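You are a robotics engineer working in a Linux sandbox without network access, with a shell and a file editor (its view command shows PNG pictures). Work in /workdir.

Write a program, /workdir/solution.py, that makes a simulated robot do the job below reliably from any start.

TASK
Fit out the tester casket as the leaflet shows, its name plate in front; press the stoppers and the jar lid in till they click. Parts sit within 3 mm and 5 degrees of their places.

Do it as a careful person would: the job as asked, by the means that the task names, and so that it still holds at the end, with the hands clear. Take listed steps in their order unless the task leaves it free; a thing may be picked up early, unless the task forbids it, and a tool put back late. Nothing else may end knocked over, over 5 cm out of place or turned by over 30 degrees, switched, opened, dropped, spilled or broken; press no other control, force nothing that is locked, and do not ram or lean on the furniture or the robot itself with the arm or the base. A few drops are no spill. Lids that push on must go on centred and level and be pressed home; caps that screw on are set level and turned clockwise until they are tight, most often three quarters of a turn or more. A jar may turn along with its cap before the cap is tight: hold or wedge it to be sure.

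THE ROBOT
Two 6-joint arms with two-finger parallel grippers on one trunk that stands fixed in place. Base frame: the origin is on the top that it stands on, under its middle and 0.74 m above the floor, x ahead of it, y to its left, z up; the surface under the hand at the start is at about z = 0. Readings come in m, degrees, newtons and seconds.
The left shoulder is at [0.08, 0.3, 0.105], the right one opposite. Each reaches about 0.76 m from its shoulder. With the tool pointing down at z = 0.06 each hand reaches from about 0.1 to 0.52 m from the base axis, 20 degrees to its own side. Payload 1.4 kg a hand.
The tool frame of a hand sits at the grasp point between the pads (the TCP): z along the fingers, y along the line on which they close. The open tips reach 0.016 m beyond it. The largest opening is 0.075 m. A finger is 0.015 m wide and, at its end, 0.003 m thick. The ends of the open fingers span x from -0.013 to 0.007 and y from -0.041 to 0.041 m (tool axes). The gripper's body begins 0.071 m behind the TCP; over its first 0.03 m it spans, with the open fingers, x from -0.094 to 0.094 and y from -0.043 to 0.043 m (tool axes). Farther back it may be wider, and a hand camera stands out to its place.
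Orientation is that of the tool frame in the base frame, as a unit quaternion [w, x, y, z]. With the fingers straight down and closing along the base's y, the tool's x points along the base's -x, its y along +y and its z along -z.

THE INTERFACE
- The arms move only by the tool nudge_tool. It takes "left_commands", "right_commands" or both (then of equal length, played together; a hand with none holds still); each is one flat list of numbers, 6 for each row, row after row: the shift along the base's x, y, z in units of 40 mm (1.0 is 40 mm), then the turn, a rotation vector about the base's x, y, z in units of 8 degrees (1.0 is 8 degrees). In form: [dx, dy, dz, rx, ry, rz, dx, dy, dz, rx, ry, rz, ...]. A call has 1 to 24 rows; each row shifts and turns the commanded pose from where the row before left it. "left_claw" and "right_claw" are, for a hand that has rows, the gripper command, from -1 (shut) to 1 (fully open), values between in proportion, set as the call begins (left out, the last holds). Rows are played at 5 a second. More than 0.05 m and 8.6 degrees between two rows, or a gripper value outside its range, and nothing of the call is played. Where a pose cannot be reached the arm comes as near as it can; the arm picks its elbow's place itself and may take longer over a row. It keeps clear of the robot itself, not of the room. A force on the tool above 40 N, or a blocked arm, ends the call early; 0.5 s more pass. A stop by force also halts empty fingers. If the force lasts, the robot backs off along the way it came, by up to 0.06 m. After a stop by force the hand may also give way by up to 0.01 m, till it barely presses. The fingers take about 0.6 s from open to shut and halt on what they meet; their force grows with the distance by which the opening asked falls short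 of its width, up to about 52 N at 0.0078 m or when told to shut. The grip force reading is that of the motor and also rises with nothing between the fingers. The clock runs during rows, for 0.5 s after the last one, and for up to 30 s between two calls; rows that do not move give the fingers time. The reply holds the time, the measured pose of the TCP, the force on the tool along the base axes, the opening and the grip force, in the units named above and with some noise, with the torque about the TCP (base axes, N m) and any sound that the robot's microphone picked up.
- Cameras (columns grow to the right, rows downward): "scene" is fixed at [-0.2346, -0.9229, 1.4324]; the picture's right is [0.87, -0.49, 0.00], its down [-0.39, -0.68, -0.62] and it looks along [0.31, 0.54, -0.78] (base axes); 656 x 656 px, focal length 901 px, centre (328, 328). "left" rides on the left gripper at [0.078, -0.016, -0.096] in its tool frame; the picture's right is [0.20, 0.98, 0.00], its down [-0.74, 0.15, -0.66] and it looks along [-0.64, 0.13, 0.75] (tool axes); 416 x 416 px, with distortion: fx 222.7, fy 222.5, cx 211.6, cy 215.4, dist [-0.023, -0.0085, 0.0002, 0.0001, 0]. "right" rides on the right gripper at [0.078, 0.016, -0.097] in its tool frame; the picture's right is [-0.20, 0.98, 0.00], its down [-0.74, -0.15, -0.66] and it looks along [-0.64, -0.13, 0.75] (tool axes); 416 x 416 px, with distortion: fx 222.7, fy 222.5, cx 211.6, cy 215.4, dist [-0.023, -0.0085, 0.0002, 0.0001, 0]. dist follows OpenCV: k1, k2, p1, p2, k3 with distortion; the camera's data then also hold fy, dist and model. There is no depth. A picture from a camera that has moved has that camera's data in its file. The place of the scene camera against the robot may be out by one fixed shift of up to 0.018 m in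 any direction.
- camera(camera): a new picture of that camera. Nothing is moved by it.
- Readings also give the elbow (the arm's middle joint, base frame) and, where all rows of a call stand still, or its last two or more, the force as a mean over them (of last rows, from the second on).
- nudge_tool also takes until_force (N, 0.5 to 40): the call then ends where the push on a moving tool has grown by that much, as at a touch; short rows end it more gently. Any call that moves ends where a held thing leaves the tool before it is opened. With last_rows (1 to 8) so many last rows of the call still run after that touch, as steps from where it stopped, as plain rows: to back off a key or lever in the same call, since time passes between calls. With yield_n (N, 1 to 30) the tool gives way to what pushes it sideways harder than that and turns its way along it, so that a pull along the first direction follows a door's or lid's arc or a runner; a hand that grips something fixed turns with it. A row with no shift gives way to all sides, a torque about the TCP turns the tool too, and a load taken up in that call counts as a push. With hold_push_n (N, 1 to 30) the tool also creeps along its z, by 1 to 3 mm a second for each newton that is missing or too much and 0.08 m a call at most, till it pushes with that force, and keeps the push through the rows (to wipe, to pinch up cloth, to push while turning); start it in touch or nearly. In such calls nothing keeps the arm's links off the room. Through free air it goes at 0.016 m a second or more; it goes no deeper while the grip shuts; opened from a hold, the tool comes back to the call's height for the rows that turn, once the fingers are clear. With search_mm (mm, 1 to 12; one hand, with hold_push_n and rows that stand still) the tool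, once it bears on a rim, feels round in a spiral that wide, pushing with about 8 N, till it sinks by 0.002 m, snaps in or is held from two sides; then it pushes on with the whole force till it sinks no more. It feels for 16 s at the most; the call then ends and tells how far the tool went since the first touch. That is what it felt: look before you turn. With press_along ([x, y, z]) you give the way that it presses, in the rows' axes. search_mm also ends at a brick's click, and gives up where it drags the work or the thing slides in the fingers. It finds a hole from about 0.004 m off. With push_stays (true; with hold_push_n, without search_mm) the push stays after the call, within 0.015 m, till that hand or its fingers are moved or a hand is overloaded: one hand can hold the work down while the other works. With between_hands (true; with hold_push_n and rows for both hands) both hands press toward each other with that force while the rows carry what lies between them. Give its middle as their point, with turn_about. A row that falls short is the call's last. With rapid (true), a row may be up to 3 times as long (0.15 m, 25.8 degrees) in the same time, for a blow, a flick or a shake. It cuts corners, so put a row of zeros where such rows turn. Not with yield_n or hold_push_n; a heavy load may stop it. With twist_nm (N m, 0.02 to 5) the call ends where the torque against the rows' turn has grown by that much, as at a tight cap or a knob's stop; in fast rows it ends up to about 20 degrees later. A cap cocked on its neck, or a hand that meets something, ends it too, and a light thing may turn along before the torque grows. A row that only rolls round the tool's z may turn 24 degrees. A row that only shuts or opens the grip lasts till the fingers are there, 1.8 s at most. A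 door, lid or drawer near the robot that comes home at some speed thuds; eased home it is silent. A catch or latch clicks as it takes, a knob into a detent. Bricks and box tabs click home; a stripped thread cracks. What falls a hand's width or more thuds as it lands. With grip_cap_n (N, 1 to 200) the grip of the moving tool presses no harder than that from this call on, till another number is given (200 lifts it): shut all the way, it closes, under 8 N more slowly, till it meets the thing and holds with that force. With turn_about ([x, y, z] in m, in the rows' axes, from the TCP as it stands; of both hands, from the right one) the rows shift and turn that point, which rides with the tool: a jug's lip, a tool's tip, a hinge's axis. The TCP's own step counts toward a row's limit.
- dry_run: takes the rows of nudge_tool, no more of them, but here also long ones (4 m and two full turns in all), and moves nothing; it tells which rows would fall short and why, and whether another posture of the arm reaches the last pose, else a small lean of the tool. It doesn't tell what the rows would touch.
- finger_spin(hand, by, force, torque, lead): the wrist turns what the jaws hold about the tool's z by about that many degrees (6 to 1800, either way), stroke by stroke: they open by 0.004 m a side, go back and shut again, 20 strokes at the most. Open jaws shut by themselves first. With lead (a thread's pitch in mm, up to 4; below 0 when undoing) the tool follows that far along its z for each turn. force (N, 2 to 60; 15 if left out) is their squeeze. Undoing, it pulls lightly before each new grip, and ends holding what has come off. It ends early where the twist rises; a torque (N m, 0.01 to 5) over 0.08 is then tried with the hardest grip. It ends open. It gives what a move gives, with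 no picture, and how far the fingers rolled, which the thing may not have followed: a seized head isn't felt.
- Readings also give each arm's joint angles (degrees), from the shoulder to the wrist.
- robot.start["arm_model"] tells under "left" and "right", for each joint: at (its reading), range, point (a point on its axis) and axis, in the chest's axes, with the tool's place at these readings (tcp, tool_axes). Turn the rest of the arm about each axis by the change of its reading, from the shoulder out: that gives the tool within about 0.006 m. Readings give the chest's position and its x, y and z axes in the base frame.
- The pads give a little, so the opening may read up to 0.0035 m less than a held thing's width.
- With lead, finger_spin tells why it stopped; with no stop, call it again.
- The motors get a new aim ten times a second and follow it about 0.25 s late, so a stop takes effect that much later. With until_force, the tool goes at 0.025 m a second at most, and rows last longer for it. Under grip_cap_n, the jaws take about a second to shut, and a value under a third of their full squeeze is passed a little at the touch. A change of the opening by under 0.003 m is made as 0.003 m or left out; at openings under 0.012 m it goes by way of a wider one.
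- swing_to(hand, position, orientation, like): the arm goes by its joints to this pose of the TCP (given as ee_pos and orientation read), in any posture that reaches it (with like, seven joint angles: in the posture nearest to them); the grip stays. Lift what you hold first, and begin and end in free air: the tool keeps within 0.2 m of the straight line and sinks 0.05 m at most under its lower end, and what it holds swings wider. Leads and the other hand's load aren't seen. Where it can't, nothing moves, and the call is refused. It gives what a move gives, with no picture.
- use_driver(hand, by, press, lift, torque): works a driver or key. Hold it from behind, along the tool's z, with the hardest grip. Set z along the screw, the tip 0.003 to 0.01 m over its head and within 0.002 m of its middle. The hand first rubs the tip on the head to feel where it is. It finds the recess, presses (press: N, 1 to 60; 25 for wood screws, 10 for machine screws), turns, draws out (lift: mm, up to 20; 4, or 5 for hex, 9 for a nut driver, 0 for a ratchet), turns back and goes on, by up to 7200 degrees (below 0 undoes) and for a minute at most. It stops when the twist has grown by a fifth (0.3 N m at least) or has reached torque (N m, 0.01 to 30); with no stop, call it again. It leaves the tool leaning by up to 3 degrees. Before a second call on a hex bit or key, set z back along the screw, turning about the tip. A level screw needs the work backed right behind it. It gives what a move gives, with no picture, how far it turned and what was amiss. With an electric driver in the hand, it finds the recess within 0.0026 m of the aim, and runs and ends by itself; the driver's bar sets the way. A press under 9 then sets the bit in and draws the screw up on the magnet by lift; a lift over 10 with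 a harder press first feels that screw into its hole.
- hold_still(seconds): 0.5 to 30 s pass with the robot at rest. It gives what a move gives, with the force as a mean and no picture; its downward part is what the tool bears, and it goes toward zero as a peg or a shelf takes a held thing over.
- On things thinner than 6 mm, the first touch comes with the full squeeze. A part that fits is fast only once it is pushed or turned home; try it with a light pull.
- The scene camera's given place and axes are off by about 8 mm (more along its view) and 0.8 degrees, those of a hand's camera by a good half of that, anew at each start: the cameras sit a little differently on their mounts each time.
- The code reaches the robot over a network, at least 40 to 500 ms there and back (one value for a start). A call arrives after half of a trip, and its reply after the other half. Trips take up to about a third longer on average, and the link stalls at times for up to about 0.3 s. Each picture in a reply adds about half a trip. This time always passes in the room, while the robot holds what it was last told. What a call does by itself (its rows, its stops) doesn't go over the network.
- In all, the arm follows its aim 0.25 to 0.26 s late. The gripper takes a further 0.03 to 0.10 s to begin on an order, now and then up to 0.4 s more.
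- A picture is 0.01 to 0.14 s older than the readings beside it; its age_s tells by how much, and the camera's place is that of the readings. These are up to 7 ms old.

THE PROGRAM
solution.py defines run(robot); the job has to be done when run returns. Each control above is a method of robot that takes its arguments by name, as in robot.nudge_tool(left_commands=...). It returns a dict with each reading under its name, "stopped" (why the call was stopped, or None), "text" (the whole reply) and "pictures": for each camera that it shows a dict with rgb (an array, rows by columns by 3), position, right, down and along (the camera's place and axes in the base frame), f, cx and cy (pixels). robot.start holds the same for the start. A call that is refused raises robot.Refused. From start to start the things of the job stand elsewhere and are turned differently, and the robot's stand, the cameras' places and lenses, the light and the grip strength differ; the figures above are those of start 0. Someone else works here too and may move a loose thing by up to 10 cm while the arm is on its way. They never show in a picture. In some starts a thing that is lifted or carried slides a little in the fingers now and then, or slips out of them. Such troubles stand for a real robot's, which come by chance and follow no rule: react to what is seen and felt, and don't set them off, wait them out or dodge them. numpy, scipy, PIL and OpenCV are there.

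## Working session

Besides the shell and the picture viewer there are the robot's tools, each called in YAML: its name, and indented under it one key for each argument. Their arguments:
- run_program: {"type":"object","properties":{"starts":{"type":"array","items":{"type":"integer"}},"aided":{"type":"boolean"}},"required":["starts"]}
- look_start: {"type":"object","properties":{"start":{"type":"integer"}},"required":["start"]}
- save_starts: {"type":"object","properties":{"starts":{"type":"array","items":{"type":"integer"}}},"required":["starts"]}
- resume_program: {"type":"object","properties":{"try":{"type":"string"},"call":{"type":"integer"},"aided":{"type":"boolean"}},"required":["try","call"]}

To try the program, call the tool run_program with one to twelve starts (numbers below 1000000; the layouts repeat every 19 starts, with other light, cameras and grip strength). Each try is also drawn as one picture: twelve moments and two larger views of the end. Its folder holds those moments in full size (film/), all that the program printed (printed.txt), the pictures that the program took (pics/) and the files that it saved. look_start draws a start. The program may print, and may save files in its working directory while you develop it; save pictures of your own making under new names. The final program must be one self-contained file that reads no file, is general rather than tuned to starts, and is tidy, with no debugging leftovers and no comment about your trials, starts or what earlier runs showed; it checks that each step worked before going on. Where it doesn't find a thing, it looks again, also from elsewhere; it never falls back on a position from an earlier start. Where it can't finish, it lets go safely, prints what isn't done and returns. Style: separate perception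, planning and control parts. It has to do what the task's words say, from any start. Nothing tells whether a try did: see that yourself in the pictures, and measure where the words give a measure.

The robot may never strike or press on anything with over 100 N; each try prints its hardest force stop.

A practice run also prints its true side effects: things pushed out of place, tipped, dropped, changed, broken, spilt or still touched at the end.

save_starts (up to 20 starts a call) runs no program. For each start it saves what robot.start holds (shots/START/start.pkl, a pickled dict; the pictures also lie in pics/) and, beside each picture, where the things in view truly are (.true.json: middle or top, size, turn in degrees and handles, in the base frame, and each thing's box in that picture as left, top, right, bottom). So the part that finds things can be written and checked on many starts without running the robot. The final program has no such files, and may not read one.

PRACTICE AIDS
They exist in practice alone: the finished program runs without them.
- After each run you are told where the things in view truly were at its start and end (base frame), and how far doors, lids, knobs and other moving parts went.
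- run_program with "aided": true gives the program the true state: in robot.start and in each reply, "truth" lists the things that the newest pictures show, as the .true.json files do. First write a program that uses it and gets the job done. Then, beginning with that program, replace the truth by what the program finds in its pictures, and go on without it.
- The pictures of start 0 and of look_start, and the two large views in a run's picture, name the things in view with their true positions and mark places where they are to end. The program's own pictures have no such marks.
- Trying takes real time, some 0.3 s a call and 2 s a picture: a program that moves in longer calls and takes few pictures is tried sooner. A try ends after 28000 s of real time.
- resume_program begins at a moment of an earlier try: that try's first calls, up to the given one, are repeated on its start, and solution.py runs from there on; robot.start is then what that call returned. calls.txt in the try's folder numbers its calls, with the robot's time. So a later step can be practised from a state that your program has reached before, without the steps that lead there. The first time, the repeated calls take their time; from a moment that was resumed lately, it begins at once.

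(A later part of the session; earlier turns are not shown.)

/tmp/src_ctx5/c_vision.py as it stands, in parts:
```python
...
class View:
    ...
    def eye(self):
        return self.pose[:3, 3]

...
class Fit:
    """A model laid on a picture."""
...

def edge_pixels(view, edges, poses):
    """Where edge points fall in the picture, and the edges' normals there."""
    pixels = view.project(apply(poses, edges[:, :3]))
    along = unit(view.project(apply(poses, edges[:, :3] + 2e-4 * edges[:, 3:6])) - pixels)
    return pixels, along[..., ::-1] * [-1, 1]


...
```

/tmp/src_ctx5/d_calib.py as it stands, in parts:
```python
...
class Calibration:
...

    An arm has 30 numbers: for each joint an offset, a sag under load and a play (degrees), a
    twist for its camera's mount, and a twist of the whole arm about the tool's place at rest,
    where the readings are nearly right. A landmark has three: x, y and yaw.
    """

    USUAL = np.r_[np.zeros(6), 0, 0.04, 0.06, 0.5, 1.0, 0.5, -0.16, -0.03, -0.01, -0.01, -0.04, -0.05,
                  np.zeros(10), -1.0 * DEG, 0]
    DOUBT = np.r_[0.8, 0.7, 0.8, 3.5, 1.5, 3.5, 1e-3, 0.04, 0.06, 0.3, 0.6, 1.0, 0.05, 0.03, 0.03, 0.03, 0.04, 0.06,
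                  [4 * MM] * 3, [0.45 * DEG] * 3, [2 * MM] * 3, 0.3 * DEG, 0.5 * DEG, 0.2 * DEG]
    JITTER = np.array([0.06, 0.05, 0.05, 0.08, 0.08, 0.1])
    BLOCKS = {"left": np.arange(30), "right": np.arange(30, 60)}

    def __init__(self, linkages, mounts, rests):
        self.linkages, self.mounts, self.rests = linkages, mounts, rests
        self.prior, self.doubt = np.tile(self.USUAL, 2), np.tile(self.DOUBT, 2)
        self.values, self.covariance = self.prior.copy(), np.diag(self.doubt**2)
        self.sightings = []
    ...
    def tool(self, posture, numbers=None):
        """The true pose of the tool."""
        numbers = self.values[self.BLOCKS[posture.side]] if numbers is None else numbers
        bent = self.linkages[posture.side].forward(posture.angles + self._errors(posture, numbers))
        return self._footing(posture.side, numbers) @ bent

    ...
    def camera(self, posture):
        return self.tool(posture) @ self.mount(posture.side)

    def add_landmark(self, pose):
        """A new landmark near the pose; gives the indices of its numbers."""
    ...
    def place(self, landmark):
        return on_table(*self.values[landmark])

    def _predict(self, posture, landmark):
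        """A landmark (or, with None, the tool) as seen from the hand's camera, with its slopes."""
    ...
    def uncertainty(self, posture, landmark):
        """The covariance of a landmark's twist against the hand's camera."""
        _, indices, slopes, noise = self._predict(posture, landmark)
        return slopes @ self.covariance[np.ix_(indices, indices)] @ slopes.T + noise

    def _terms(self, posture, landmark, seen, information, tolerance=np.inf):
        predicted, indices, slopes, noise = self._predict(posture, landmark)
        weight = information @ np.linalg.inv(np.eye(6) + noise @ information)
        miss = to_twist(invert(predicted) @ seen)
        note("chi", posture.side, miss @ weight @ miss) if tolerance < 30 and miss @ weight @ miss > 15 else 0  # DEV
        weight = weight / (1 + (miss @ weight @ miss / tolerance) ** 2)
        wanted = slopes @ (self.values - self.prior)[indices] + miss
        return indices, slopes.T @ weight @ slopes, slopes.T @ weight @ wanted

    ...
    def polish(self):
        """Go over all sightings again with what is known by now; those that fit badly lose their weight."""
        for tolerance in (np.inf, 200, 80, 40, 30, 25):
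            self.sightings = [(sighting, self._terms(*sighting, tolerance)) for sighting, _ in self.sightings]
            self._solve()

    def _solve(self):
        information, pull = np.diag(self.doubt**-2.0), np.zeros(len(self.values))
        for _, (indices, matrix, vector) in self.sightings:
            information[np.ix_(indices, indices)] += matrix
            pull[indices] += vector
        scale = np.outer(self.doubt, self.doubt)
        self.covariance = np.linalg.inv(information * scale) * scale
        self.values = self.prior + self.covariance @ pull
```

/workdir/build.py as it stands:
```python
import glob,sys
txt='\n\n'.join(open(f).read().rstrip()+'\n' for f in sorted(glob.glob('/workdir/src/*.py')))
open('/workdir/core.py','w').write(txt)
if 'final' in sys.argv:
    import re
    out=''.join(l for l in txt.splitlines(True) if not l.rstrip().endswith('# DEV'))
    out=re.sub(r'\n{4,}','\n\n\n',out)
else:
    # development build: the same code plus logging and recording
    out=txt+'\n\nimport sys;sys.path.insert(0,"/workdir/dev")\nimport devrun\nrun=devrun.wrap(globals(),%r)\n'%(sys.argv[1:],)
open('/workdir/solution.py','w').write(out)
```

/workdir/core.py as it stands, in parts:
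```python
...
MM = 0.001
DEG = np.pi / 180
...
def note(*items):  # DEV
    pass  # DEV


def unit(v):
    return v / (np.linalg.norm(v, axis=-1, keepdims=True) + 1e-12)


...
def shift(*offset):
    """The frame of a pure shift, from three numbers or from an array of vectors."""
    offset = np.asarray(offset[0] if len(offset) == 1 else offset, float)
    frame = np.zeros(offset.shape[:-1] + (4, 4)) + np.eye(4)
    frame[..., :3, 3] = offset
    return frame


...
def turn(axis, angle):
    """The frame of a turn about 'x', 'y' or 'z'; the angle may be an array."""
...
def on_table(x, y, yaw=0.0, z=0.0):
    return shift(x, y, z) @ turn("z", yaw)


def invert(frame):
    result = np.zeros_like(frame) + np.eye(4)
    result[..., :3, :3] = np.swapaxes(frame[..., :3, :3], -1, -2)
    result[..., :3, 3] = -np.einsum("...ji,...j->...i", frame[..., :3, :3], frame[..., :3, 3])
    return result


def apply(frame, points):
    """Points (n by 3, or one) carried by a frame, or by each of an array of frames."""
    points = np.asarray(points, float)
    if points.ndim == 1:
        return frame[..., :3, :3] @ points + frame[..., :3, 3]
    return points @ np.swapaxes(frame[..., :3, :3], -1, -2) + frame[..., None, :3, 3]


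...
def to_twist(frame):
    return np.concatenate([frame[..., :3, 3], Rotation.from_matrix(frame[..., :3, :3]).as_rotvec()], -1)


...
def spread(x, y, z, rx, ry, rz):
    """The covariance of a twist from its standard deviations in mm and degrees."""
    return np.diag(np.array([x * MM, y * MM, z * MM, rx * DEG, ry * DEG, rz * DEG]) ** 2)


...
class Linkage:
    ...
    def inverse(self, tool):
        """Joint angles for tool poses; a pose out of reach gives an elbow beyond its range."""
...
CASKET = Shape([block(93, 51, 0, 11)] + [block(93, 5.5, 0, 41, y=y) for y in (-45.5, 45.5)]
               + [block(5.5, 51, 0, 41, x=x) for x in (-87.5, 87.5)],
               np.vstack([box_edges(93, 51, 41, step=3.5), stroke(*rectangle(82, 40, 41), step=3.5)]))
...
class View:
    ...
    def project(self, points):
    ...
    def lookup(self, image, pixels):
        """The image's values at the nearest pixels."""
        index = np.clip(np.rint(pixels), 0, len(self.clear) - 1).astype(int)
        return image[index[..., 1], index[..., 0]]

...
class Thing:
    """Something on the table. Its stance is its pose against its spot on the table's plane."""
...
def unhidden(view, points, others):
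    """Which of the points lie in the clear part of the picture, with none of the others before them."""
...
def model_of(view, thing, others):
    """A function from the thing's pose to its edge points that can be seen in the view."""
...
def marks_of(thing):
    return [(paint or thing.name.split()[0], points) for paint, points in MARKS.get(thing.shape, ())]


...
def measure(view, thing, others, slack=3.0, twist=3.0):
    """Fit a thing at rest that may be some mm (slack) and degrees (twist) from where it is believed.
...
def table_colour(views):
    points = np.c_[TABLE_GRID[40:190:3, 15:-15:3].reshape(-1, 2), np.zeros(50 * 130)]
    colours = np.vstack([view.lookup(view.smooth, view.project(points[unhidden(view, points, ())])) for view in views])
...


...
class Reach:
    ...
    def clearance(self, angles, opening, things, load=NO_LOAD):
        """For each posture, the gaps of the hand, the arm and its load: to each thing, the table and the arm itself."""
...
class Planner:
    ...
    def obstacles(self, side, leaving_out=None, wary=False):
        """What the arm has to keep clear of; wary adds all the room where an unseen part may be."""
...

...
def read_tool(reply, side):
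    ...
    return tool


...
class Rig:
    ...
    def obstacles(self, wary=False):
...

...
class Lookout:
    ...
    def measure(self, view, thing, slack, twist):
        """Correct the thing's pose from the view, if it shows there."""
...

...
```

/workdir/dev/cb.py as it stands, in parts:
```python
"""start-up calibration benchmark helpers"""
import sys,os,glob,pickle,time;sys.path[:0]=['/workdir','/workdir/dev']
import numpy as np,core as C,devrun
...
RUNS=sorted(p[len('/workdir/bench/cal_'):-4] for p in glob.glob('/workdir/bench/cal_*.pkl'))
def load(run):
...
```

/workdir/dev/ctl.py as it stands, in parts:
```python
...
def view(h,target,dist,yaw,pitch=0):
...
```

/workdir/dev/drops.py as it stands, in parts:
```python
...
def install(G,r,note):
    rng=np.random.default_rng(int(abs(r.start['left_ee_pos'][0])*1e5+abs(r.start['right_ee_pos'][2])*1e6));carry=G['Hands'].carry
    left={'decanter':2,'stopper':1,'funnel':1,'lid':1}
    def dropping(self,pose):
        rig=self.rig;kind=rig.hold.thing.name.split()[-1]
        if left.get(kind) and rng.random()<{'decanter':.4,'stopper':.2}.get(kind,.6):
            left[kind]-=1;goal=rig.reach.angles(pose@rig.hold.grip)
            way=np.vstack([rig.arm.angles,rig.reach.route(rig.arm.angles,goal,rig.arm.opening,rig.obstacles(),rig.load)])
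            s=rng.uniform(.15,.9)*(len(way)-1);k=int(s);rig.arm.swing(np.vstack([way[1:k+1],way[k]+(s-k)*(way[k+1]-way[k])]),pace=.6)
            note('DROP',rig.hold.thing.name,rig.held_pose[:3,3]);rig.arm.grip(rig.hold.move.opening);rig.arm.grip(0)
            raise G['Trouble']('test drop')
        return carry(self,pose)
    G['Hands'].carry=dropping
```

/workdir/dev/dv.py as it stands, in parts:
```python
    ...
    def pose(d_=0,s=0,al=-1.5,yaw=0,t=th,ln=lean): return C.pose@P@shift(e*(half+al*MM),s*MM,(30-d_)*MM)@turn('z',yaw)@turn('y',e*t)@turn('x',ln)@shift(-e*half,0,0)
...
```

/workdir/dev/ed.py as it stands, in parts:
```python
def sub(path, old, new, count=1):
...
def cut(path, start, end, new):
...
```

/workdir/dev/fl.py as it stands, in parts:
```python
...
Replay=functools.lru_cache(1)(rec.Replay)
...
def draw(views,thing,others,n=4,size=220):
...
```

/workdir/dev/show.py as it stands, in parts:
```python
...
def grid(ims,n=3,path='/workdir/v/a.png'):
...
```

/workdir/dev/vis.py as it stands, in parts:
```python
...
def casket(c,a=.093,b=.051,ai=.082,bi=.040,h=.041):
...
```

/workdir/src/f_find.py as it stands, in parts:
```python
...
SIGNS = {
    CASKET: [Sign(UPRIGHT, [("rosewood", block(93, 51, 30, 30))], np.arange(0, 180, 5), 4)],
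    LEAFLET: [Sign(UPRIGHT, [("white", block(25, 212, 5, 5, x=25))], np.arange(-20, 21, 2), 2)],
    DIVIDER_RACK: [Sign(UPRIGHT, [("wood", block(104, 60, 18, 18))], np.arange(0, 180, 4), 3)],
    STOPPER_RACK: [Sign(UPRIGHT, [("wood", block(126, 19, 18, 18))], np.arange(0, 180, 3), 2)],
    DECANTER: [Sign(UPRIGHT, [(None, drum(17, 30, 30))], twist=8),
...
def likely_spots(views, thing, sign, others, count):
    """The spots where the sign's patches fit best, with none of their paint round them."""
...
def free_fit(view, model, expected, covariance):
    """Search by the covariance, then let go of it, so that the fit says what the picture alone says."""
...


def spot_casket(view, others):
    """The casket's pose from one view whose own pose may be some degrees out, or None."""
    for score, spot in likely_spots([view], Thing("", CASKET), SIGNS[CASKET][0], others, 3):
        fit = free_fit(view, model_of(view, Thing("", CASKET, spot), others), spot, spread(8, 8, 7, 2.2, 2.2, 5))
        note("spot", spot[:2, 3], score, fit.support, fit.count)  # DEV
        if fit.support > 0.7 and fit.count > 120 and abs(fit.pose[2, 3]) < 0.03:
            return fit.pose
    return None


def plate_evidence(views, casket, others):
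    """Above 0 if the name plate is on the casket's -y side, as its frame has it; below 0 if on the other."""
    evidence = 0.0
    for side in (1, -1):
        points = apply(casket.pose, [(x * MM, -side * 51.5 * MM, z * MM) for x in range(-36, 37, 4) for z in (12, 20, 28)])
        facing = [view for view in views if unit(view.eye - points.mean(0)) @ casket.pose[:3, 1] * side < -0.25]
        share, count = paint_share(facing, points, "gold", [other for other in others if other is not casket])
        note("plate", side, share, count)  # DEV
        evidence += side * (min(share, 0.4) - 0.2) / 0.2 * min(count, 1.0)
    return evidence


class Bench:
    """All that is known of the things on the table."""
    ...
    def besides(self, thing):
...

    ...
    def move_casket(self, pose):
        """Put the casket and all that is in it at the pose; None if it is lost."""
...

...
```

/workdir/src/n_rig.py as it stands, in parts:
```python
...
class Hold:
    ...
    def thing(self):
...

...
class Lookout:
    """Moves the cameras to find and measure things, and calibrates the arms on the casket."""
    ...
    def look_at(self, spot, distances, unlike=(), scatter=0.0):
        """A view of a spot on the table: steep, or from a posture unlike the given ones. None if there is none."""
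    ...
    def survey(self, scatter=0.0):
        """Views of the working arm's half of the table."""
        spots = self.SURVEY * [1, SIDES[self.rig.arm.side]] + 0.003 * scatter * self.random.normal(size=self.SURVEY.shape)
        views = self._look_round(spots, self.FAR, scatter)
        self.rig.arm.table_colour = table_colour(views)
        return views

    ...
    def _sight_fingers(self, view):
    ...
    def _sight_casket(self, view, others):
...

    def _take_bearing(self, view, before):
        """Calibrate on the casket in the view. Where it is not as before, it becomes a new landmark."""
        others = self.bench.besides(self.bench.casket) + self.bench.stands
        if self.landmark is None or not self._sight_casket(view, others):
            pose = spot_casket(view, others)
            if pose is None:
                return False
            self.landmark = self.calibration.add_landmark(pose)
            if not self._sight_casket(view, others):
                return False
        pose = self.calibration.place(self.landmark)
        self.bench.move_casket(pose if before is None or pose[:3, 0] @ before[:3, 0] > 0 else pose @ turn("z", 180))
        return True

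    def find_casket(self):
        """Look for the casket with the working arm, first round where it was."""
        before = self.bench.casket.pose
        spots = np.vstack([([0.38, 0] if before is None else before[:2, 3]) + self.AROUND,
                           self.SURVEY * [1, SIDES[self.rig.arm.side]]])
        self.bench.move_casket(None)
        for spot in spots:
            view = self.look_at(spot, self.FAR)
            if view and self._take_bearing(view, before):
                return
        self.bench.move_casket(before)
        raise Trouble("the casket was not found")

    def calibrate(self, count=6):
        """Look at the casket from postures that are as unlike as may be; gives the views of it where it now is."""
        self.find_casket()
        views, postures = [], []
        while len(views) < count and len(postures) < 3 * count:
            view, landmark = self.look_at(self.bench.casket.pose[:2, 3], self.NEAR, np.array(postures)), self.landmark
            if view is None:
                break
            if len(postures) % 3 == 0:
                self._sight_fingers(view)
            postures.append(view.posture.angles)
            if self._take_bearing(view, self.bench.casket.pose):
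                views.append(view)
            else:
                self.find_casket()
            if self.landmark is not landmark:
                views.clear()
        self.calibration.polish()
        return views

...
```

```bash
cd /workdir; cat dev/ed.py; python3 - <<'E'
import sys;sys.path.insert(0,'/workdir/dev')
from ed import sub,cut
sub('d_calib.py','''    DOUBT = np.r_[0.8, 0.7, 0.8, 3.5, 1.5, 3.5, 1e-3, 0.04, 0.06, 0.3, 0.6, 1.0, 0.05, 0.03, 0.03, 0.03, 0.04, 0.06,
                  [4 * MM] * 3, [0.45 * DEG] * 3, [2 * MM] * 3, 0.3 * DEG, 0.5 * DEG, 0.2 * DEG]''',
'''    DOUBT = np.r_[0.8, 0.7, 0.8, 3.5, 2.0, 3.5, 1e-3, 0.04, 0.06, 0.3, 0.6, 1.0, 0.05, 0.03, 0.03, 0.03, 0.04, 0.06,
                  4 * MM, 4 * MM, 8 * MM, [0.45 * DEG] * 3, [2 * MM] * 3, 0.3 * DEG, 0.5 * DEG, 0.2 * DEG]''')
cut('f_find.py','def spot_casket(','def plate_evidence','''def spot_casket(view, others, contents):
    """The best fit of the casket anywhere in a view whose own pose may be some degrees and centimetres out.

    contents(pose) gives the parts that are in it, if it stands there.
    """
    best = NO_FIT
    for _, spot in likely_spots([view], Thing("", CASKET), SIGNS[CASKET][0], others, 3):
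        model = model_of(view, Thing("", CASKET, spot), others + contents(spot))
        for beyond in (0, -15, 15, -30, 30):
            fit = free_fit(view, model, shift(beyond * MM * unit(spot[:3, 3] - view.eye)) @ spot, spread(8, 8, 6, 2.2, 2.2, 5))
            if fit.support > best.support and fit.count > 120 and abs(fit.pose[2, 3]) < 0.04:
                best = fit
        note("spot", spot[:2, 3], _, best.support, best.count)  # DEV
        if best.support > 0.8:
            break
    return best


''')
sub('c_vision.py','''def edge_pixels(''','''NO_FIT = Fit(np.eye(4), np.zeros((6, 6)), 0.0, 0, 0.0)


def edge_pixels(''')
E
grep -n "def _sight_casket" -A28 src/n_rig.py | head -5; grep -n "656 \|LOST casket" runs/026_start118/log.txt | head; grep -c "LOST casket" runs/02[2356]*/log.txt | grep -v ":0"
```

```text
def sub(path, old, new, count=1):
    path='/workdir/src/'+path
    s=open(path).read(); assert s.count(old)>=1,(path,old); open(path,'w').write(s.replace(old,new,count))
def cut(path, start, end, new):
    path='/workdir/src/'+path
    s=open(path).read(); a=s.index(start); b=s.index(end,a) if end else len(s); open(path,'w').write(s[:a]+new+s[b:])
143:    def _sight_casket(self, view, others):
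144-        expected, doubt = self.calibration.place(self.landmark), self.calibration.uncertainty(view.posture, self.landmark)
145-        fit = free_fit(view, model_of(view, Thing("", CASKET, expected), others), expected, doubt)
146-        miss = to_twist(invert(expected) @ fit.pose)
147-        surprise = np.sqrt(miss @ fit.information @ np.linalg.solve(np.eye(6) + doubt @ fit.information, miss))
420:656 sight left 0.08 298 1.09 [0.353 -0.142 0.738]
421:656 spot [0.212 0.003] 0.84 0.96 305
422:656 sight left 0.96 305 0.77 [-0.003 -0.007 -0.069]
runs/026_start119/log.txt:11
```

```bash
cd /workdir; python3 - <<'E'
import sys;sys.path.insert(0,'/workdir/dev')
from ed import sub,cut
cut('f_find.py','def spot_casket(','def plate_evidence','''def facing_like(pose, other):
    """The casket's pose or its half turn, whichever is nearer to the other, if there is one."""
    return pose if other is None or pose[:3, 0] @ other[:3, 0] > 0 else pose @ turn("z", 180)


def casket_model(view, pose, contents, others):
    return model_of(view, Thing("", CASKET, pose), others + [replace(part, pose=pose @ part.place) for part in contents])


def spot_casket(view, before, contents, others):
    """The best fit of the casket anywhere in a view whose own pose may be some degrees and centimetres out."""
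    best = NO_FIT
    for _, spot in likely_spots([view], Thing("", CASKET), SIGNS[CASKET][0], others, 3):
        spot, ray = facing_like(spot, before), unit(spot[:3, 3] - view.eye)
        model = casket_model(view, spot, contents, others)
        for beyond in (0, -15, 15, -30, 30):
            fit = free_fit(view, model, shift(beyond * MM * ray) @ spot, spread(8, 8, 6, 2.2, 2.2, 5))
            if fit.support > best.support and fit.count > 120 and abs(fit.pose[2, 3]) < 0.04:
                best = fit
        note("spot", spot[:2, 3], _, best.support, best.count)  # DEV
        if best.support > 0.8:
            break
    return best


''')
cut('n_rig.py','    def _sight_casket(','    def find_casket(','''    def _take_bearing(self, view, before):
        """Calibrate on the casket in the view. Where it is not as it was, it becomes a new landmark."""
        calibration, posture, fit = self.calibration, view.posture, NO_FIT
        contents = [part for part in self.bench.parts if part.place is not None]
        others = [thing for thing in self.bench.besides(self.bench.casket) if thing.place is None] + self.bench.stands
        if self.landmark is not None:
            expected = calibration.place(self.landmark)
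            model = casket_model(view, facing_like(expected, before), contents, others)
            fit = free_fit(view, model, expected, calibration.uncertainty(posture, self.landmark))
        if fit.support < 0.8 or fit.count < 120:
            fit = max(fit, spot_casket(view, before, contents, others), key=lambda fit: fit.support * (fit.count >= 120))
        note("sight", posture.side, fit.support, fit.count)  # DEV
        if fit.support < 0.72 or fit.count < 120:
            return False
        seen = invert(view.pose) @ fit.pose
        note("surprise", calibration.surprise(posture, self.landmark, seen, fit.information)) if self.landmark is not None else 0  # DEV
        if self.landmark is None or calibration.surprise(posture, self.landmark, seen, fit.information) > 7:
            self.landmark = calibration.add_landmark(fit.pose)
        calibration.observe(posture, self.landmark, seen, fit.information)
        self.bench.move_casket(facing_like(calibration.place(self.landmark), before))
        return True

''')
sub('n_rig.py','''        self.calibration.polish()
        return views''','''        return views''')
cut('d_calib.py','    def _terms(','    def _solve(','''    def surprise(self, posture, landmark, seen, information):
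        """By how many standard deviations a sighting differs from what was to be expected."""
        miss = to_twist(invert(self._predict(posture, landmark)[0]) @ seen)
        return np.sqrt(miss @ information @ np.linalg.solve(np.eye(6) + self.uncertainty(posture, landmark) @ information, miss))

    def _terms(self, posture, landmark, seen, information, tolerance):
        predicted, indices, slopes, noise = self._predict(posture, landmark)
        weight = information @ np.linalg.inv(np.eye(6) + noise @ information)
        miss = to_twist(invert(predicted) @ seen)
        note("chi", posture.side, miss @ weight @ miss) if tolerance < 30 and miss @ weight @ miss > 25 else 0  # DEV
        weight = weight / (1 + (miss @ weight @ miss / tolerance) ** 2)
        wanted = slopes @ (self.values - self.prior)[indices] + miss
        return indices, slopes.T @ weight @ slopes, slopes.T @ weight @ wanted

    def observe(self, posture, landmark, seen, information):
        """Take in a sighting, given in the camera's frame, and go over all again; those that fit badly lose their weight."""
        self.sightings.append((posture, landmark, seen, information))
        for tolerance in (np.inf, np.inf, 200, 80, 40, 30, 25):
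            self._solve([self._terms(*sighting, tolerance) for sighting in self.sightings])

''')
sub('d_calib.py','''    def _solve(self):''','''    def _solve(self, terms):''')
sub('d_calib.py','''        for _, (indices, matrix, vector) in self.sightings:''','''        for indices, matrix, vector in terms:''')
E
python3 build.py; cat > /tmp/cs.py <<'E'
import sys;sys.path[:0]=['/workdir','/workdir/dev']
from cb import *
import types
for run in RUNS[int(sys.argv[1])::2]:
    cal,views=load(run);gt=pickle.load(open(f'/workdir/bench/gt_{run}.pkl','rb'))[0];log=[];C.note=lambda *a:log.append(a);t=time.process_time()
    rig=types.SimpleNamespace(bench=C.Bench(),calibration=cal,arm=types.SimpleNamespace());lo=C.Lookout(rig);res=''
    for side in C.SIDES:
        run_=0;used=[]
        for v in [v for v in views if v.posture.side==side]:
            v.pose=cal.camera(v.posture);rig.arm.tool=cal.tool(v.posture);rig.arm.opening=v.opening
            if v.fingers: lo._sight_fingers(v)
            lm=lo.landmark;ok=lo._take_bearing(v,rig.bench.casket.pose)
            res+='-' if not ok else '.' if lm is lo.landmark else 'N'
            if ok: used=used+[v] if lm is lo.landmark else []
            if len(used)>=7: break
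        e=[]
        for v in used:
            if v.n in gt:
                x=[C.to_twist(C.invert(gt[v.n][0]@C.turn('z',a))@C.invert(cal.camera(v.posture))@cal.place(lo.landmark)) for a in (0,180)];x=min(x,key=lambda e:abs(e[5]));e.append(np.linalg.norm(x[:3])/MM)
        res+=' %.1f | '%max(e or [-1])
    print(run,res,'spots',sum(a[0]=='spot' for a in log),'sur',np.sort([a[1] for a in log if a[0]=='surprise'])[-3:],'chi',len([a for a in log if a[0]=='chi']),'cpu %.0f'%(time.process_time()-t),flush=True)
E
export OMP_NUM_THREADS=1 OPENBLAS_NUM_THREADS=1; time (python3 /tmp/cs.py 0 > /tmp/g0 2>&1 & python3 /tmp/cs.py 1 >/tmp/g1 2>&1; wait); sort /tmp/g0 /tmp/g1
```

```text
022_start10 N...... 0.1 | ....... 0.0 |  spots 1 sur [2.2  2.54 3.66] chi 0 cpu 5
022_start11 N...... 0.2 | ....... 0.1 |  spots 2 sur [3.11 3.35 3.58] chi 10 cpu 6
022_start12 N...... 0.1 | ....... 0.0 |  spots 1 sur [2.01 2.41 4.68] chi 0 cpu 5
022_start13 --N...... 0.1 | ....... 0.1 |  spots 7 sur [2.49 2.84 2.89] chi 0 cpu 10
022_start9 N...... 0.1 | ....... 0.0 |  spots 1 sur [2.54 2.56 3.  ] chi 0 cpu 5
023_start14 N...... 0.1 | ....... 0.1 |  spots 1 sur [2.7  3.44 3.47] chi 0 cpu 5
023_start15 N...... 0.1 | ....... 0.0 |  spots 1 sur [2.17 2.46 2.77] chi 0 cpu 5
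023_start16 N...... 0.1 | ....... 0.1 |  spots 1 sur [2.   2.23 2.93] chi 0 cpu 5
023_start17 N...... 0.2 | ....... 0.0 |  spots 1 sur [2.97 3.06 3.76] chi 0 cpu 5
023_start18 N...... 0.1 | ....... 0.1 |  spots 1 sur [2.45 2.78 3.17] chi 0 cpu 5
025_start101 NN -1.0 | ....... 0.1 |  spots 2 sur [ 2.2   2.94 34.65] chi 0 cpu 4
025_start102 N...... 0.2 | ....... 0.1 |  spots 3 sur [1.92 2.36 2.8 ] chi 0 cpu 7
025_start103 N...... 0.0 | ....... 0.0 |  spots 1 sur [2.01 2.11 5.63] chi 11 cpu 5
025_start104 N...... 0.4 | ....... 0.0 |  spots 4 sur [1.75 1.88 1.96] chi 0 cpu 9
025_start105 N.N...... 0.1 | ....... 0.1 |  spots 4 sur [ 2.46  2.56 56.92] chi 0 cpu 9
025_start106 NNN...... 0.1 | ....... 0.0 |  spots 5 sur [ 2.74 19.29 32.9 ] chi 0 cpu 9
025_start107 N...... 0.0 | ....... 0.2 |  spots 1 sur [2.04 2.28 2.46] chi 0 cpu 5
025_start108 --N...... 0.1 | ....... 0.2 |  spots 7 sur [2.85 3.06 4.34] chi 0 cpu 11
025_start109 N...... 0.5 | ....... 0.1 |  spots 4 sur [2.32 2.57 2.62] chi 0 cpu 8
025_start110 N...... 0.0 | ....... 0.1 |  spots 1 sur [2.63 3.42 4.07] chi 6 cpu 6
026_start111 N...... 0.1 | ....... 0.0 |  spots 1 sur [2.45 2.5  3.43] chi 0 cpu 5
026_start112 N...... 0.1 | ....... 0.1 |  spots 1 sur [2.55 2.73 3.48] chi 0 cpu 6
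026_start113 N...... 0.1 | ....... 0.0 |  spots 1 sur [2.07 2.7  2.79] chi 0 cpu 5
026_start114 N...... 0.1 | ....... 0.1 |  spots 1 sur [2.13 2.17 2.47] chi 0 cpu 6
026_start115 NNN....... 0.6 | ....... 0.1 |  spots 2 sur [ 3.    8.05 13.52] chi 19 cpu 8
026_start116 --N...... 0.1 | ....... 0.1 |  spots 7 sur [2.72 2.8  3.19] chi 0 cpu 11
026_start117 N.N...... 0.1 | ....... 0.0 |  spots 2 sur [ 3.11  3.48 49.34] chi 0 cpu 8
026_start118 N...... 0.0 | ....... 0.1 |  spots 1 sur [2.22 2.23 2.35] chi 0 cpu 6
026_start119 N....... 0.4 | -. 0.0 |  spots 2 sur [3.06 3.32 4.23] chi 5 cpu 5
026_start128 N...... 0.1 | ....... 0.1 |  spots 1 sur [3.52 4.65 4.88] chi 11 cpu 6
real	1m49.759s
user	3m16.288s
sys	0m1.233s
```

```bash
cd /workdir; python3 - <<'E'
import sys;sys.path.insert(0,'/workdir/dev')
from ed import sub,cut
sub('n_rig.py','''            view, landmark = self.look_at(self.bench.casket.pose[:2, 3], self.NEAR, np.array(postures)), self.landmark
            if view is None:''','''            spot, landmark = self.bench.casket.pose[:2, 3], self.landmark
            view = self.look_at(spot, self.NEAR, np.array(postures)) or self.look_at(spot, self.FAR, np.array(postures))
            if view is None:''')
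E
python3 build.py; grep -E "white|STEP|TROUBLE|plan" runs/026_start118/log.txt | head -40 | cut -c1-170
```

```text
72 find white decanter [0.187 0.042] -9.08 0.61 0.92
72 find white decanter [0.548 0.339] 0.00 0.53 0.00
72 find white decanter [-0.046 -0.438] 0.00 0.39 0.00
72 find white decanter [-0.052 0.456] 0.00 0.35 0.00
72 STEP casket (t 148 cpu 40)
72 plan white decanter left 1.58 False tilt 0.00 0.00 [0.187 0.042] [0.100 0.120]
75 measure white decanter 0.76 0.81 189 [-0.4 -0.8 0.5] [-0.017 0.488 -0.582] |T [0.187 0.041 0.032] 169 0
80 measure white decanter 0.80 0.12 142 [1.1 0.4 0.2] [0.202 -0.617 -0.588] |T [0.187 0.041 0.032] 169 0
80 LOST white decanter [0.187 0.041 0.001]
92 find white decanter [0.187 0.041] -10.36 0.64 0.94
92 find white decanter [0.143 0.522] 0.00 0.45 0.00
92 find white decanter [0.143 0.600] 0.00 0.39 0.00
92 find white decanter [0.146 0.525] -110.00 0.36 0.00
92 find white decanter [0.137 0.549] 90.00 0.35 0.00
92 find white decanter [0.134 0.585] 50.00 0.34 0.00
92 find white decanter [0.176 0.051] 130.00 0.33 0.00
92 FOUND white decanter [0.187 0.041 0.032] [0.0 0.0 1.0] False |T [0.187 0.041 0.032] 169 0
92 plan white decanter left 1.58 False tilt 0.00 0.00 [0.187 0.041] [0.100 0.120]
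94 measure white decanter 0.74 0.84 189 [-0.206 0.068 0.409] [-0.1 0.3 0.8] |T [0.187 0.041 0.032] 169 0
99 measure white decanter 0.78 0.12 144 [0.782 0.401 0.426] [0.277 -0.446 -0.464] |T [0.187 0.041 0.032] 169 0
99 LOST white decanter [0.187 0.041 0.000]
111 find white decanter [0.187 0.041] -12.93 0.64 0.95
111 find white decanter [0.140 0.519] 0.00 0.43 0.00
111 find white decanter [0.143 0.603] 0.00 0.36 0.00
111 find white decanter [0.173 0.048] 140.00 0.35 0.00
111 find white decanter [0.140 0.528] -120.00 0.35 0.00
111 find white decanter [0.180 0.042] -70.59 0.33 0.48
111 find white decanter [0.134 0.588] 50.00 0.33 0.00
111 FOUND white decanter [0.187 0.041 0.032] [0.0 0.0 1.0] False |T [0.187 0.041 0.032] 169 0
111 plan white decanter left 1.58 False tilt 0.00 0.00 [0.187 0.041] [0.100 0.120]
113 measure white decanter 0.75 0.79 189 [-0.050 -0.194 0.504] [-0.0 0.5 3.0] |T [0.187 0.041 0.032] 169 0
118 measure white decanter 0.80 0.10 142 [0.9 0.1 0.2] [0.201 -0.552 -0.442] |T [0.187 0.041 0.032] 169 0
118 LOST white decanter [0.187 0.041 0.001]
130 find white decanter [0.187 0.041] -12.61 0.61 0.92
130 find white decanter [0.143 0.519] 0.00 0.45 0.00
130 find white decanter [0.143 0.603] 0.00 0.40 0.00
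130 find white decanter [0.146 0.522] -110.00 0.35 0.00
130 find white decanter [0.143 0.597] -110.00 0.33 0.00
130 find white decanter [0.140 0.546] 80.00 0.33 0.00
130 find white decanter [0.134 0.564] 140.00 0.32 0.00
```

```bash
cd /workdir; grep -E "measure|LOST|TROUBLE" runs/026_start113/log.txt | grep -B3 -E "LOST|TROUBLE" | cut -c1-150 | head -50; cat > /tmp/w.py <<'E'
import sys;sys.path[:0]=['/workdir','/workdir/dev']
from fl import *
import cv2
job,views,truth=load('026_start118',73,81,72);th=[p for p in job.bench.parts if p.name=='white decanter'][0];ims=[]
for v in views:
    ims+=draw([v],th,job.bench.known,1,300);pts=C.apply(th.pose,C.marks_of(th)[0][1]);pts=pts[C.unhidden(v,pts,[])]
    bal=(v.smooth/v.table_colour*C.TABLE_COLOUR).astype(np.float32);hsv=v.lookup(cv2.cvtColor(bal,cv2.COLOR_RGB2HSV),v.project(pts));print(v.table_colour,np.percentile(hsv,[10,50,90],axis=0).T, C.table_colour([v]))
    ims.append(cv2.resize(np.ascontiguousarray(v.rgb[::-1,::-1]),(300,300)))
grid(ims,4)
E
rm -f v/a.png; python3 /tmp/w.py
```

```text
246 measure short divider 0.80 0.97 88 [0.450 0.459 -0.061] [0.034 0.002 -0.224]
251 measure short divider 0.82 0.97 87 [-0.001 0.561 0.336] [-0.039 0.008 -0.184]
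262 measure casket 0.88 0.50 345 [-0.272 0.188 0.182] [-0.145 0.033 0.018] |T [0.207 -0.002 0.021] -90 0
268 TROUBLE the divider strayed from its groove
--
285 measure casket 0.89 0.50 309 [0.320 0.076 0.371] [-0.105 0.032 -0.046] |T [0.207 -0.002 0.021] -90 0
285 measure short divider 0.94 0.95 64 [-0.471 -0.116 -0.053] [-0.022 -0.094 -0.024]
288 measure funnel 0.46 0.82 118 [-1.2 -3.0 0.1] [-0.115 -0.201 0.025] |T [0.368 0.338 0.028] -56 0
288 LOST funnel [0.370 0.341 0.000]
--
351 measure jar 0.79 0.90 168 [0.180 0.543 0.098] [-0.130 -0.065 -0.001] |T [0.228 -0.065 0.038] 19 0
355 measure blue decanter 0.71 0.96 189 [0.8 1.2 -0.5] [0.3 -0.0 -2.5] |T [0.309 0.431 0.032] 95 0
359 measure blue decanter 0.84 0.93 137 [0.580 -0.790 0.713] [0.102 0.015 0.568] |T [0.309 0.431 0.032] 95 0
369 TROUBLE the left arm was stopped (stopped in row 7 (left hand): the held thing left the tool; the commanded pose is now the measured one)
369 TROUBLE the left arm was stopped (stopped in row 7 (left hand): the held thing left the tool; the commanded pose is now the measured one)
372 LOST blue decanter [0.383 0.363 0.066]
--
719 measure yellow decanter 0.65 0.29 75 [0.551 0.444 -0.529] [0.3 0.3 -1.8] |T [0.185 0.019 0.042] 90 0
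722 measure casket 0.72 0.50 260 [2.9 1.8 -0.0] [0.126 0.140 0.384] |T [0.207 -0.002 0.021] -90 0
722 measure yellow decanter 0.88 0.62 26 [0.3 -0.6 1.2] [-0.025 -0.077 -0.006] |T [0.185 0.019 0.042] 90 0
722 TROUBLE the yellow decanter is not in its cell
722 TROUBLE the yellow decanter is not in its cell
--
848 measure stopper 0.88 0.73 67 [-0.9 2.5 1.0] [0.338 -0.091 0.007] |T [0.186 0.019 0.079] 62 1
860 measure casket 0.84 0.50 272 [-0.4 -0.8 -0.3] [0.129 -0.182 0.122] |T [0.207 -0.002 0.021] -90 0
860 measure purple decanter 0.99 0.92 72 [0.6 1.4 -0.3] [0.3 0.3 1.1] |T [0.186 0.061 0.042] 1 0
868 TROUBLE the left arm was stopped (left hand out of reach, approached as far as the arm can: row 1 (row 1: the arm would meet the robot's body; sho
872 TROUBLE the left arm was stopped (left hand out of reach, approached as far as the arm can: row 1 (row 1: the arm would meet the robot's body; sho
876 TROUBLE the left arm was stopped (left hand out of reach, approached as far as the arm can: row 1 (row 1: the arm would meet the robot's body; sho
880 TROUBLE the left arm was stopped (left hand out of reach, approached as far as the arm can: row 1 (row 1: the arm would meet the robot's body; sho
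880 TROUBLE the left arm was stopped (left hand out of reach, approached as far as the arm can: row 1 (row 1: the arm would meet the robot's body; sho
[118.41 105.54  80.36] [[48.29 60.75 68.43]
 [ 0.07  0.08  0.15]
 [ 1.16  1.51  1.72]] [113.71 101.24  77.12]
[118.41 105.54  80.36] [[43.01 47.05 54.45]
 [ 0.13  0.18  0.25]
 [ 0.69  1.15  1.35]] [120.08 107.36  81.97]
```

View /workdir/v/a.png

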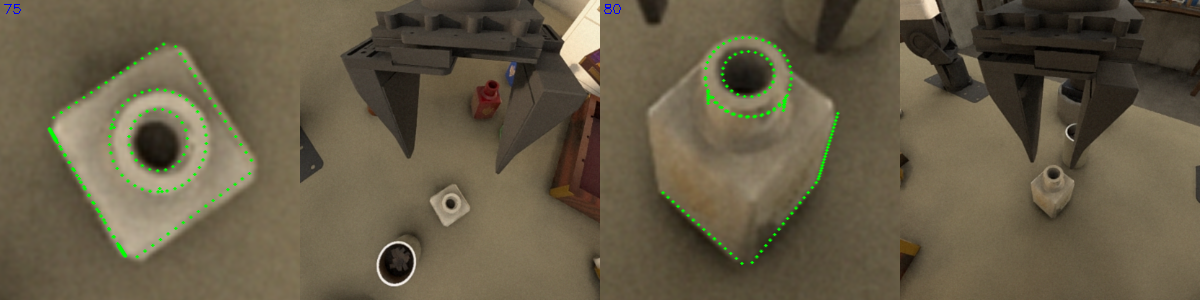

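```bash
cd /workdir; sed -n '/^70[0-9] /,/^735 /p' runs/026_start113/log.txt | cut -c1-140 | head -30;  sed -n '/^848 /,/^89[0-9] /p' runs/026_start113/log.txt | cut -c1-260 | grep -v sound | head -24; rm -f v/a.png; python3 dev/show.py 026_start113 288 714 716 719 722 2>&1 | tail -3
```

```text
701 measure stopper 0.88 0.64 67 [-0.3 1.5 1.2] [1.7 -0.0 -0.0] |T 
706 took stopper [0.4 0.4 0.2 -0.0 -0.0 0.1]
707 width 15.90
712 grip stopper 0.53 0.40 15 [-0.4 -0.0 -0.1 -0.0 -0.0 -0.0] |T [0.208 0.041 0.141] 64 0
712 measure casket 0.83 0.50 172 [-1.8 0.6 -1.0] [0.202 0.031 -0.126] |T [0.207 -0.002 0.021] -90 0
712 measure yellow decanter 0.71 0.23 63 [-0.5 -0.5 1.3] [-0.3 -0.1 -0.8] |T [0.185 0.019 0.042] 90 0
713 measure casket 0.83 0.50 185 [-0.074 0.030 0.076] [-0.018 -0.007 0.001] |T [0.207 -0.002 0.021] -90 0
713 measure yellow decanter 0.81 0.24 72 [-1.0 -0.6 0.9] [-0.5 -0.1 -3.3] |T [0.185 0.019 0.042] 90 0
715 measure casket 0.90 0.50 187 [0.6 -0.9 0.7] [-0.154 0.049 -0.102] |T [0.207 -0.002 0.021] -90 0
715 measure yellow decanter 0.83 0.82 189 [-0.475 -0.076 -0.333] [-0.2 -0.1 1.4] |T [0.185 0.019 0.042] 90 0
719 measure casket 0.80 0.50 237 [-0.486 -0.264 0.109] [0.147 -0.243 0.044] |T [0.207 -0.002 0.021] -90 0
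719 measure yellow decanter 0.65 0.29 75 [0.551 0.444 -0.529] [0.3 0.3 -1.8] |T [0.185 0.019 0.042] 90 0
722 measure casket 0.72 0.50 260 [2.9 1.8 -0.0] [0.126 0.140 0.384] |T [0.207 -0.002 0.021] -90 0
722 measure yellow decanter 0.88 0.62 26 [0.3 -0.6 1.2] [-0.025 -0.077 -0.006] |T [0.185 0.019 0.042] 90 0
722 TROUBLE the yellow decanter is not in its cell
722 TROUBLE the yellow decanter is not in its cell
727 grip stopper 0.77 0.54 13 [0.4 -0.2 -0.2 -0.0 -0.1 -0.1] |T [0.099 0.120 0.033] 70 90
729 set down stopper [1.1 2.7 1.1]
736 measure casket 0.75 0.50 209 [-2.0 -1.0 -0.4] [-0.111 0.004 -0.276] |T [0.207 -0.002 0.021] -90 0
736 measure funnel 0.75 0.82 103 [-0.076 0.187 0.274] [0.132 0.091 0.000] |T [0.188 -0.064 0.038] 18 0
736 measure jar 0.76 0.86 175 [0.059 -0.196 -0.055] [0.040 -0.041 0.000] |T [0.228 -0.065 0.038] 19 0
736 measure blue decanter 0.75 0.85 156 [0.6 0.3 1.1] [0.3 0.1 1.2] |T [0.229 -0.022 0.042] 91 0
736 measure green decanter 0.78 0.85 179 [1.0 -0.0 0.9] [0.377 -0.254 0.226] |T [0.228 0.020 0.042] 0 0
736 measure red decanter 0.67 0.76 84 [-1.2 0.7 1.2] [-0.213 0.250 -0.001] |T [0.226 0.062 0.042] 180 0
736 measure yellow decanter 0.84 0.90 189 [0.051 -0.354 -0.273] [0.0 -0.6 1.3] |T [0.185 0.019 0.042] 90 0
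736 measure purple decanter 0.69 0.91 110 [-0.0 0.8 1.1] [-0.5 0.4 -1.0] |T [0.186 0.061 0.042] 1 0
736 measure stopper 0.78 0.76 51 [0.7 1.3 1.8] [-0.176 -0.174 0.003] |T 
738 measure casket 0.85 0.50 133 [-0.627 -0.022 -0.272] [-0.037 -0.050 -0.114] |T [0.207 -0.002 0.021] -90 0
738 measure red decanter 0.73 0.88 189 [-0.457 -0.406 -0.025] [-0.280 -0.037 0.186] |T [0.226 0.062 0.042] 180 0
738 STEP stopper of the yellow decanter (t 1563 cpu 120)
848 measure stopper 0.88 0.73 67 [-0.9 2.5 1.0] [0.338 -0.091 0.007] |T [0.186 0.019 0.079] 62 1
854 took stopper [0.7 0.7 -0.1 -0.1 0.2 0.2]
855 width 15.60
860 grip stopper 0.71 0.57 14 [-0.5 0.5 -0.2 -0.0 -0.0 -0.0] |T [0.157 0.071 0.141] -150 1;[0.186 0.019 0.079] 62 1
860 measure casket 0.84 0.50 272 [-0.4 -0.8 -0.3] [0.129 -0.182 0.122] |T [0.207 -0.002 0.021] -90 0
860 measure purple decanter 0.99 0.92 72 [0.6 1.4 -0.3] [0.3 0.3 1.1] |T [0.186 0.061 0.042] 1 0
868 TROUBLE the left arm was stopped (left hand out of reach, approached as far as the arm can: row 1 (row 1: the arm would meet the robot's body; short by 0.008 m and 3.0 degrees))
872 TROUBLE the left arm was stopped (left hand out of reach, approached as far as the arm can: row 1 (row 1: the arm would meet the robot's body; short by 0.005 m and 1.0 degrees))
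876 TROUBLE the left arm was stopped (left hand out of reach, approached as far as the arm can: row 1 (row 1: the arm would meet the robot's body; short by 0.014 m and 1.0 degrees))
880 TROUBLE the left arm was stopped (left hand out of reach, approached as far as the arm can: row 1 (row 1: the arm would meet the robot's body; short by 0.008 m and 1.0 degrees))
880 TROUBLE the left arm was stopped (left hand out of reach, approached as far as the arm can: row 1 (row 1: the arm would meet the robot's body; short by 0.008 m and 1.0 degrees))
886 grip stopper 1.00 0.57 14 [-1.1 0.3 0.1 0.0 0.1 0.1] |T [0.190 0.176 0.037] -9 90;[0.186 0.019 0.079] 62 1
888 set down stopper [-1.8 0.7 -1.2]
896 measure casket 0.77 0.50 192 [-0.788 0.311 0.073] [0.117 0.029 -0.340] |T [0.207 -0.002 0.021] -90 0
    ims=list(ims);n=min(n,len(ims));ims+=[ims[0]*0]*(-len(ims)%n)
                                          ~~~^^^
IndexError: list index out of range
```

View /workdir/v/a.png

```text
The path /workdir/v/a.png does not exist. Please provide a valid path.
```

```bash
cd /workdir; cat > /tmp/w.py <<'E'
import sys;sys.path[:0]=['/workdir','/workdir/dev']
from fl import *
import cv2
job,views,truth=load('026_start113',287,289);th=[p for p in job.bench.parts if p.name=='funnel'][0];ims=[]
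for v in views:
    f=C.measure(v,th,job.bench.known,5,6);th2=C.replace(th,pose=f.pose);ims+=draw([v],th2,[],1,300);print(f.support,f.tint,f.pose[:3,3])
    t=[t for t in truth if 'funnel' in t['name']][0];th2.pose=C.on_table(*t['centre'][:2]);f=C.measure(v,th2,[],1,6);th2.pose=f.pose;ims+=draw([v],th2,[],1,300);print(f.support,f.tint,f.pose[:3,3])
job,views,truth=load('026_start113',860,861);ims.append(cv2.resize(np.ascontiguousarray(views[0].rgb[::-1,::-1]),(300,300)))
grid(ims,4)
r=Replay('026_start113')
for i in range(860,882):
    n,kw,rep=r.log[i]
    if n!='camera': 
        q=job.rig.arms['left'].linkage.inverse(C.read_tool(rep,'left'));ob=job.planner.obstacles('left');g=job.planner.reaches['left'].clearance(q[None],.016,ob)[0]
        print(i,n,rep['left_ee_pos'],q.round(0),(g[-9:]/C.MM).round(0),[k for k in rep if 'reach' in k][:1])
print([o.shape.blocks[0,3] for o in ob[-7:]])
E
rm -f v/a.png; python3 /tmp/w.py; grep -l "meet the robot" runs/02*/log.txt
```

```text
0.4661016949152542 0.83622295 [0.37 0.34 0.  ]
0.4406779661016949 0.8391546 [0.37 0.34 0.  ]
861 nudge_tool [0.166, 0.0524, 0.133] [-101.  -14.  135.   52.   47.  -97.] [30. 30. 12. 30. 30. 30. 30. 94. 81.] []
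862 nudge_tool [0.1694, 0.0599, 0.1149] [-101.  -14.  139.   47.   47.  -97.] [30. 30. 18. 30. 30. 30. 30. 76. 73.] []
863 nudge_tool [0.1676, 0.0581, 0.1149] [-101.  -14.  139.   47.   47.  -97.] [30. 30. 17. 30. 30. 30. 30. 76. 74.] []
864 nudge_tool [0.1676, 0.0579, 0.1151] [-101.  -14.  139.   47.   47.  -97.] [30. 30. 17. 30. 30. 30. 30. 76. 75.] []
865 nudge_tool [0.1675, 0.0569, 0.1153] [-101.  -14.  139.   47.   47.  -97.] [30. 30. 16. 30. 30. 30. 30. 76. 75.] []
866 nudge_tool [0.168, 0.0584, 0.112] [-101.  -14.  140.   46.   47.  -97.] [30. 30. 17. 30. 30. 30. 30. 72. 75.] []
867 nudge_tool [0.168, 0.0585, 0.112] [-101.  -14.  140.   46.   47.  -97.] [30. 30. 17. 30. 30. 30. 30. 72. 75.] ['left hand out of reach, approached as far as the arm can']
868 swing_to [0.1686, 0.0585, 0.1122] [-101.  -14.  140.   45.   48.  -97.] [30. 30. 18. 30. 30. 30. 30. 72. 75.] []
869 nudge_tool [0.1684, 0.0583, 0.1123] [-101.  -14.  140.   45.   47.  -97.] [30. 30. 18. 30. 30. 30. 30. 72. 74.] []
870 nudge_tool [0.1703, 0.059, 0.1286] [-100.  -16.  138.   49.   47.  -98.] [30. 30. 19. 30. 30. 30. 30. 88. 75.] []
871 nudge_tool [0.1649, 0.0574, 0.1349] [-102.  -15.  136.   52.   47.  -96.] [30. 30. 14. 30. 30. 30. 30. 95. 76.] ['left hand out of reach, approached as far as the arm can']
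872 swing_to [0.1652, 0.0577, 0.1349] [-102.  -15.  136.   52.   47.  -96.] [30. 30. 14. 30. 30. 30. 30. 95. 76.] []
873 nudge_tool [0.165, 0.0576, 0.1348] [-102.  -15.  136.   52.   47.  -96.] [30. 30. 14. 30. 30. 30. 30. 95. 76.] []
874 nudge_tool [0.1662, 0.0579, 0.1507] [-101.  -16.  133.   56.   47.  -96.] [ 30.  30.  15.  30.  30.  30.  30. 111.  79.] []
875 nudge_tool [0.1601, 0.0568, 0.1513] [-103.  -16.  132.   58.   47.  -94.] [ 30.  30.  11.  30.  30.  30.  30. 112.  79.] ['left hand out of reach, approached as far as the arm can']
876 swing_to [0.1604, 0.057, 0.1513] [-103.  -16.  132.   57.   47.  -94.] [ 30.  30.  11.  30.  30.  30.  30. 111.  79.] []
877 nudge_tool [0.1606, 0.0571, 0.1513] [-103.  -16.  132.   58.   47.  -94.] [ 30.  30.  11.  30.  30.  30.  30. 112.  79.] []
878 nudge_tool [0.1613, 0.057, 0.1672] [-103.  -16.  129.   61.   47.  -94.] [ 30.  30.  11.  30.  30.  30.  30. 127.  84.] []
879 nudge_tool [0.1575, 0.055, 0.163] [-103.  -15.  129.   61.   47.  -93.] [ 30.  30.   7.  30.  30.  30.  30. 124.  84.] ['left hand out of reach, approached as far as the arm can']
880 swing_to [0.1579, 0.0552, 0.1632] [-103.  -15.  129.   61.   47.  -93.] [ 30.  30.   8.  30.  30.  30.  30. 124.  84.] []
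881 nudge_tool [0.1583, 0.0553, 0.1629] [-103.  -15.  129.   61.   47.  -93.] [ 30.  30.   8.  30.  30.  30.  30. 123.  84.] []
[np.float64(0.0055), np.float64(0.0055), np.float64(0.058), np.float64(0.05), np.float64(0.07), np.float64(0.052000000000000005), np.float64(0.052000000000000005)]
runs/021_start6/log.txt
runs/026_start113/log.txt
```

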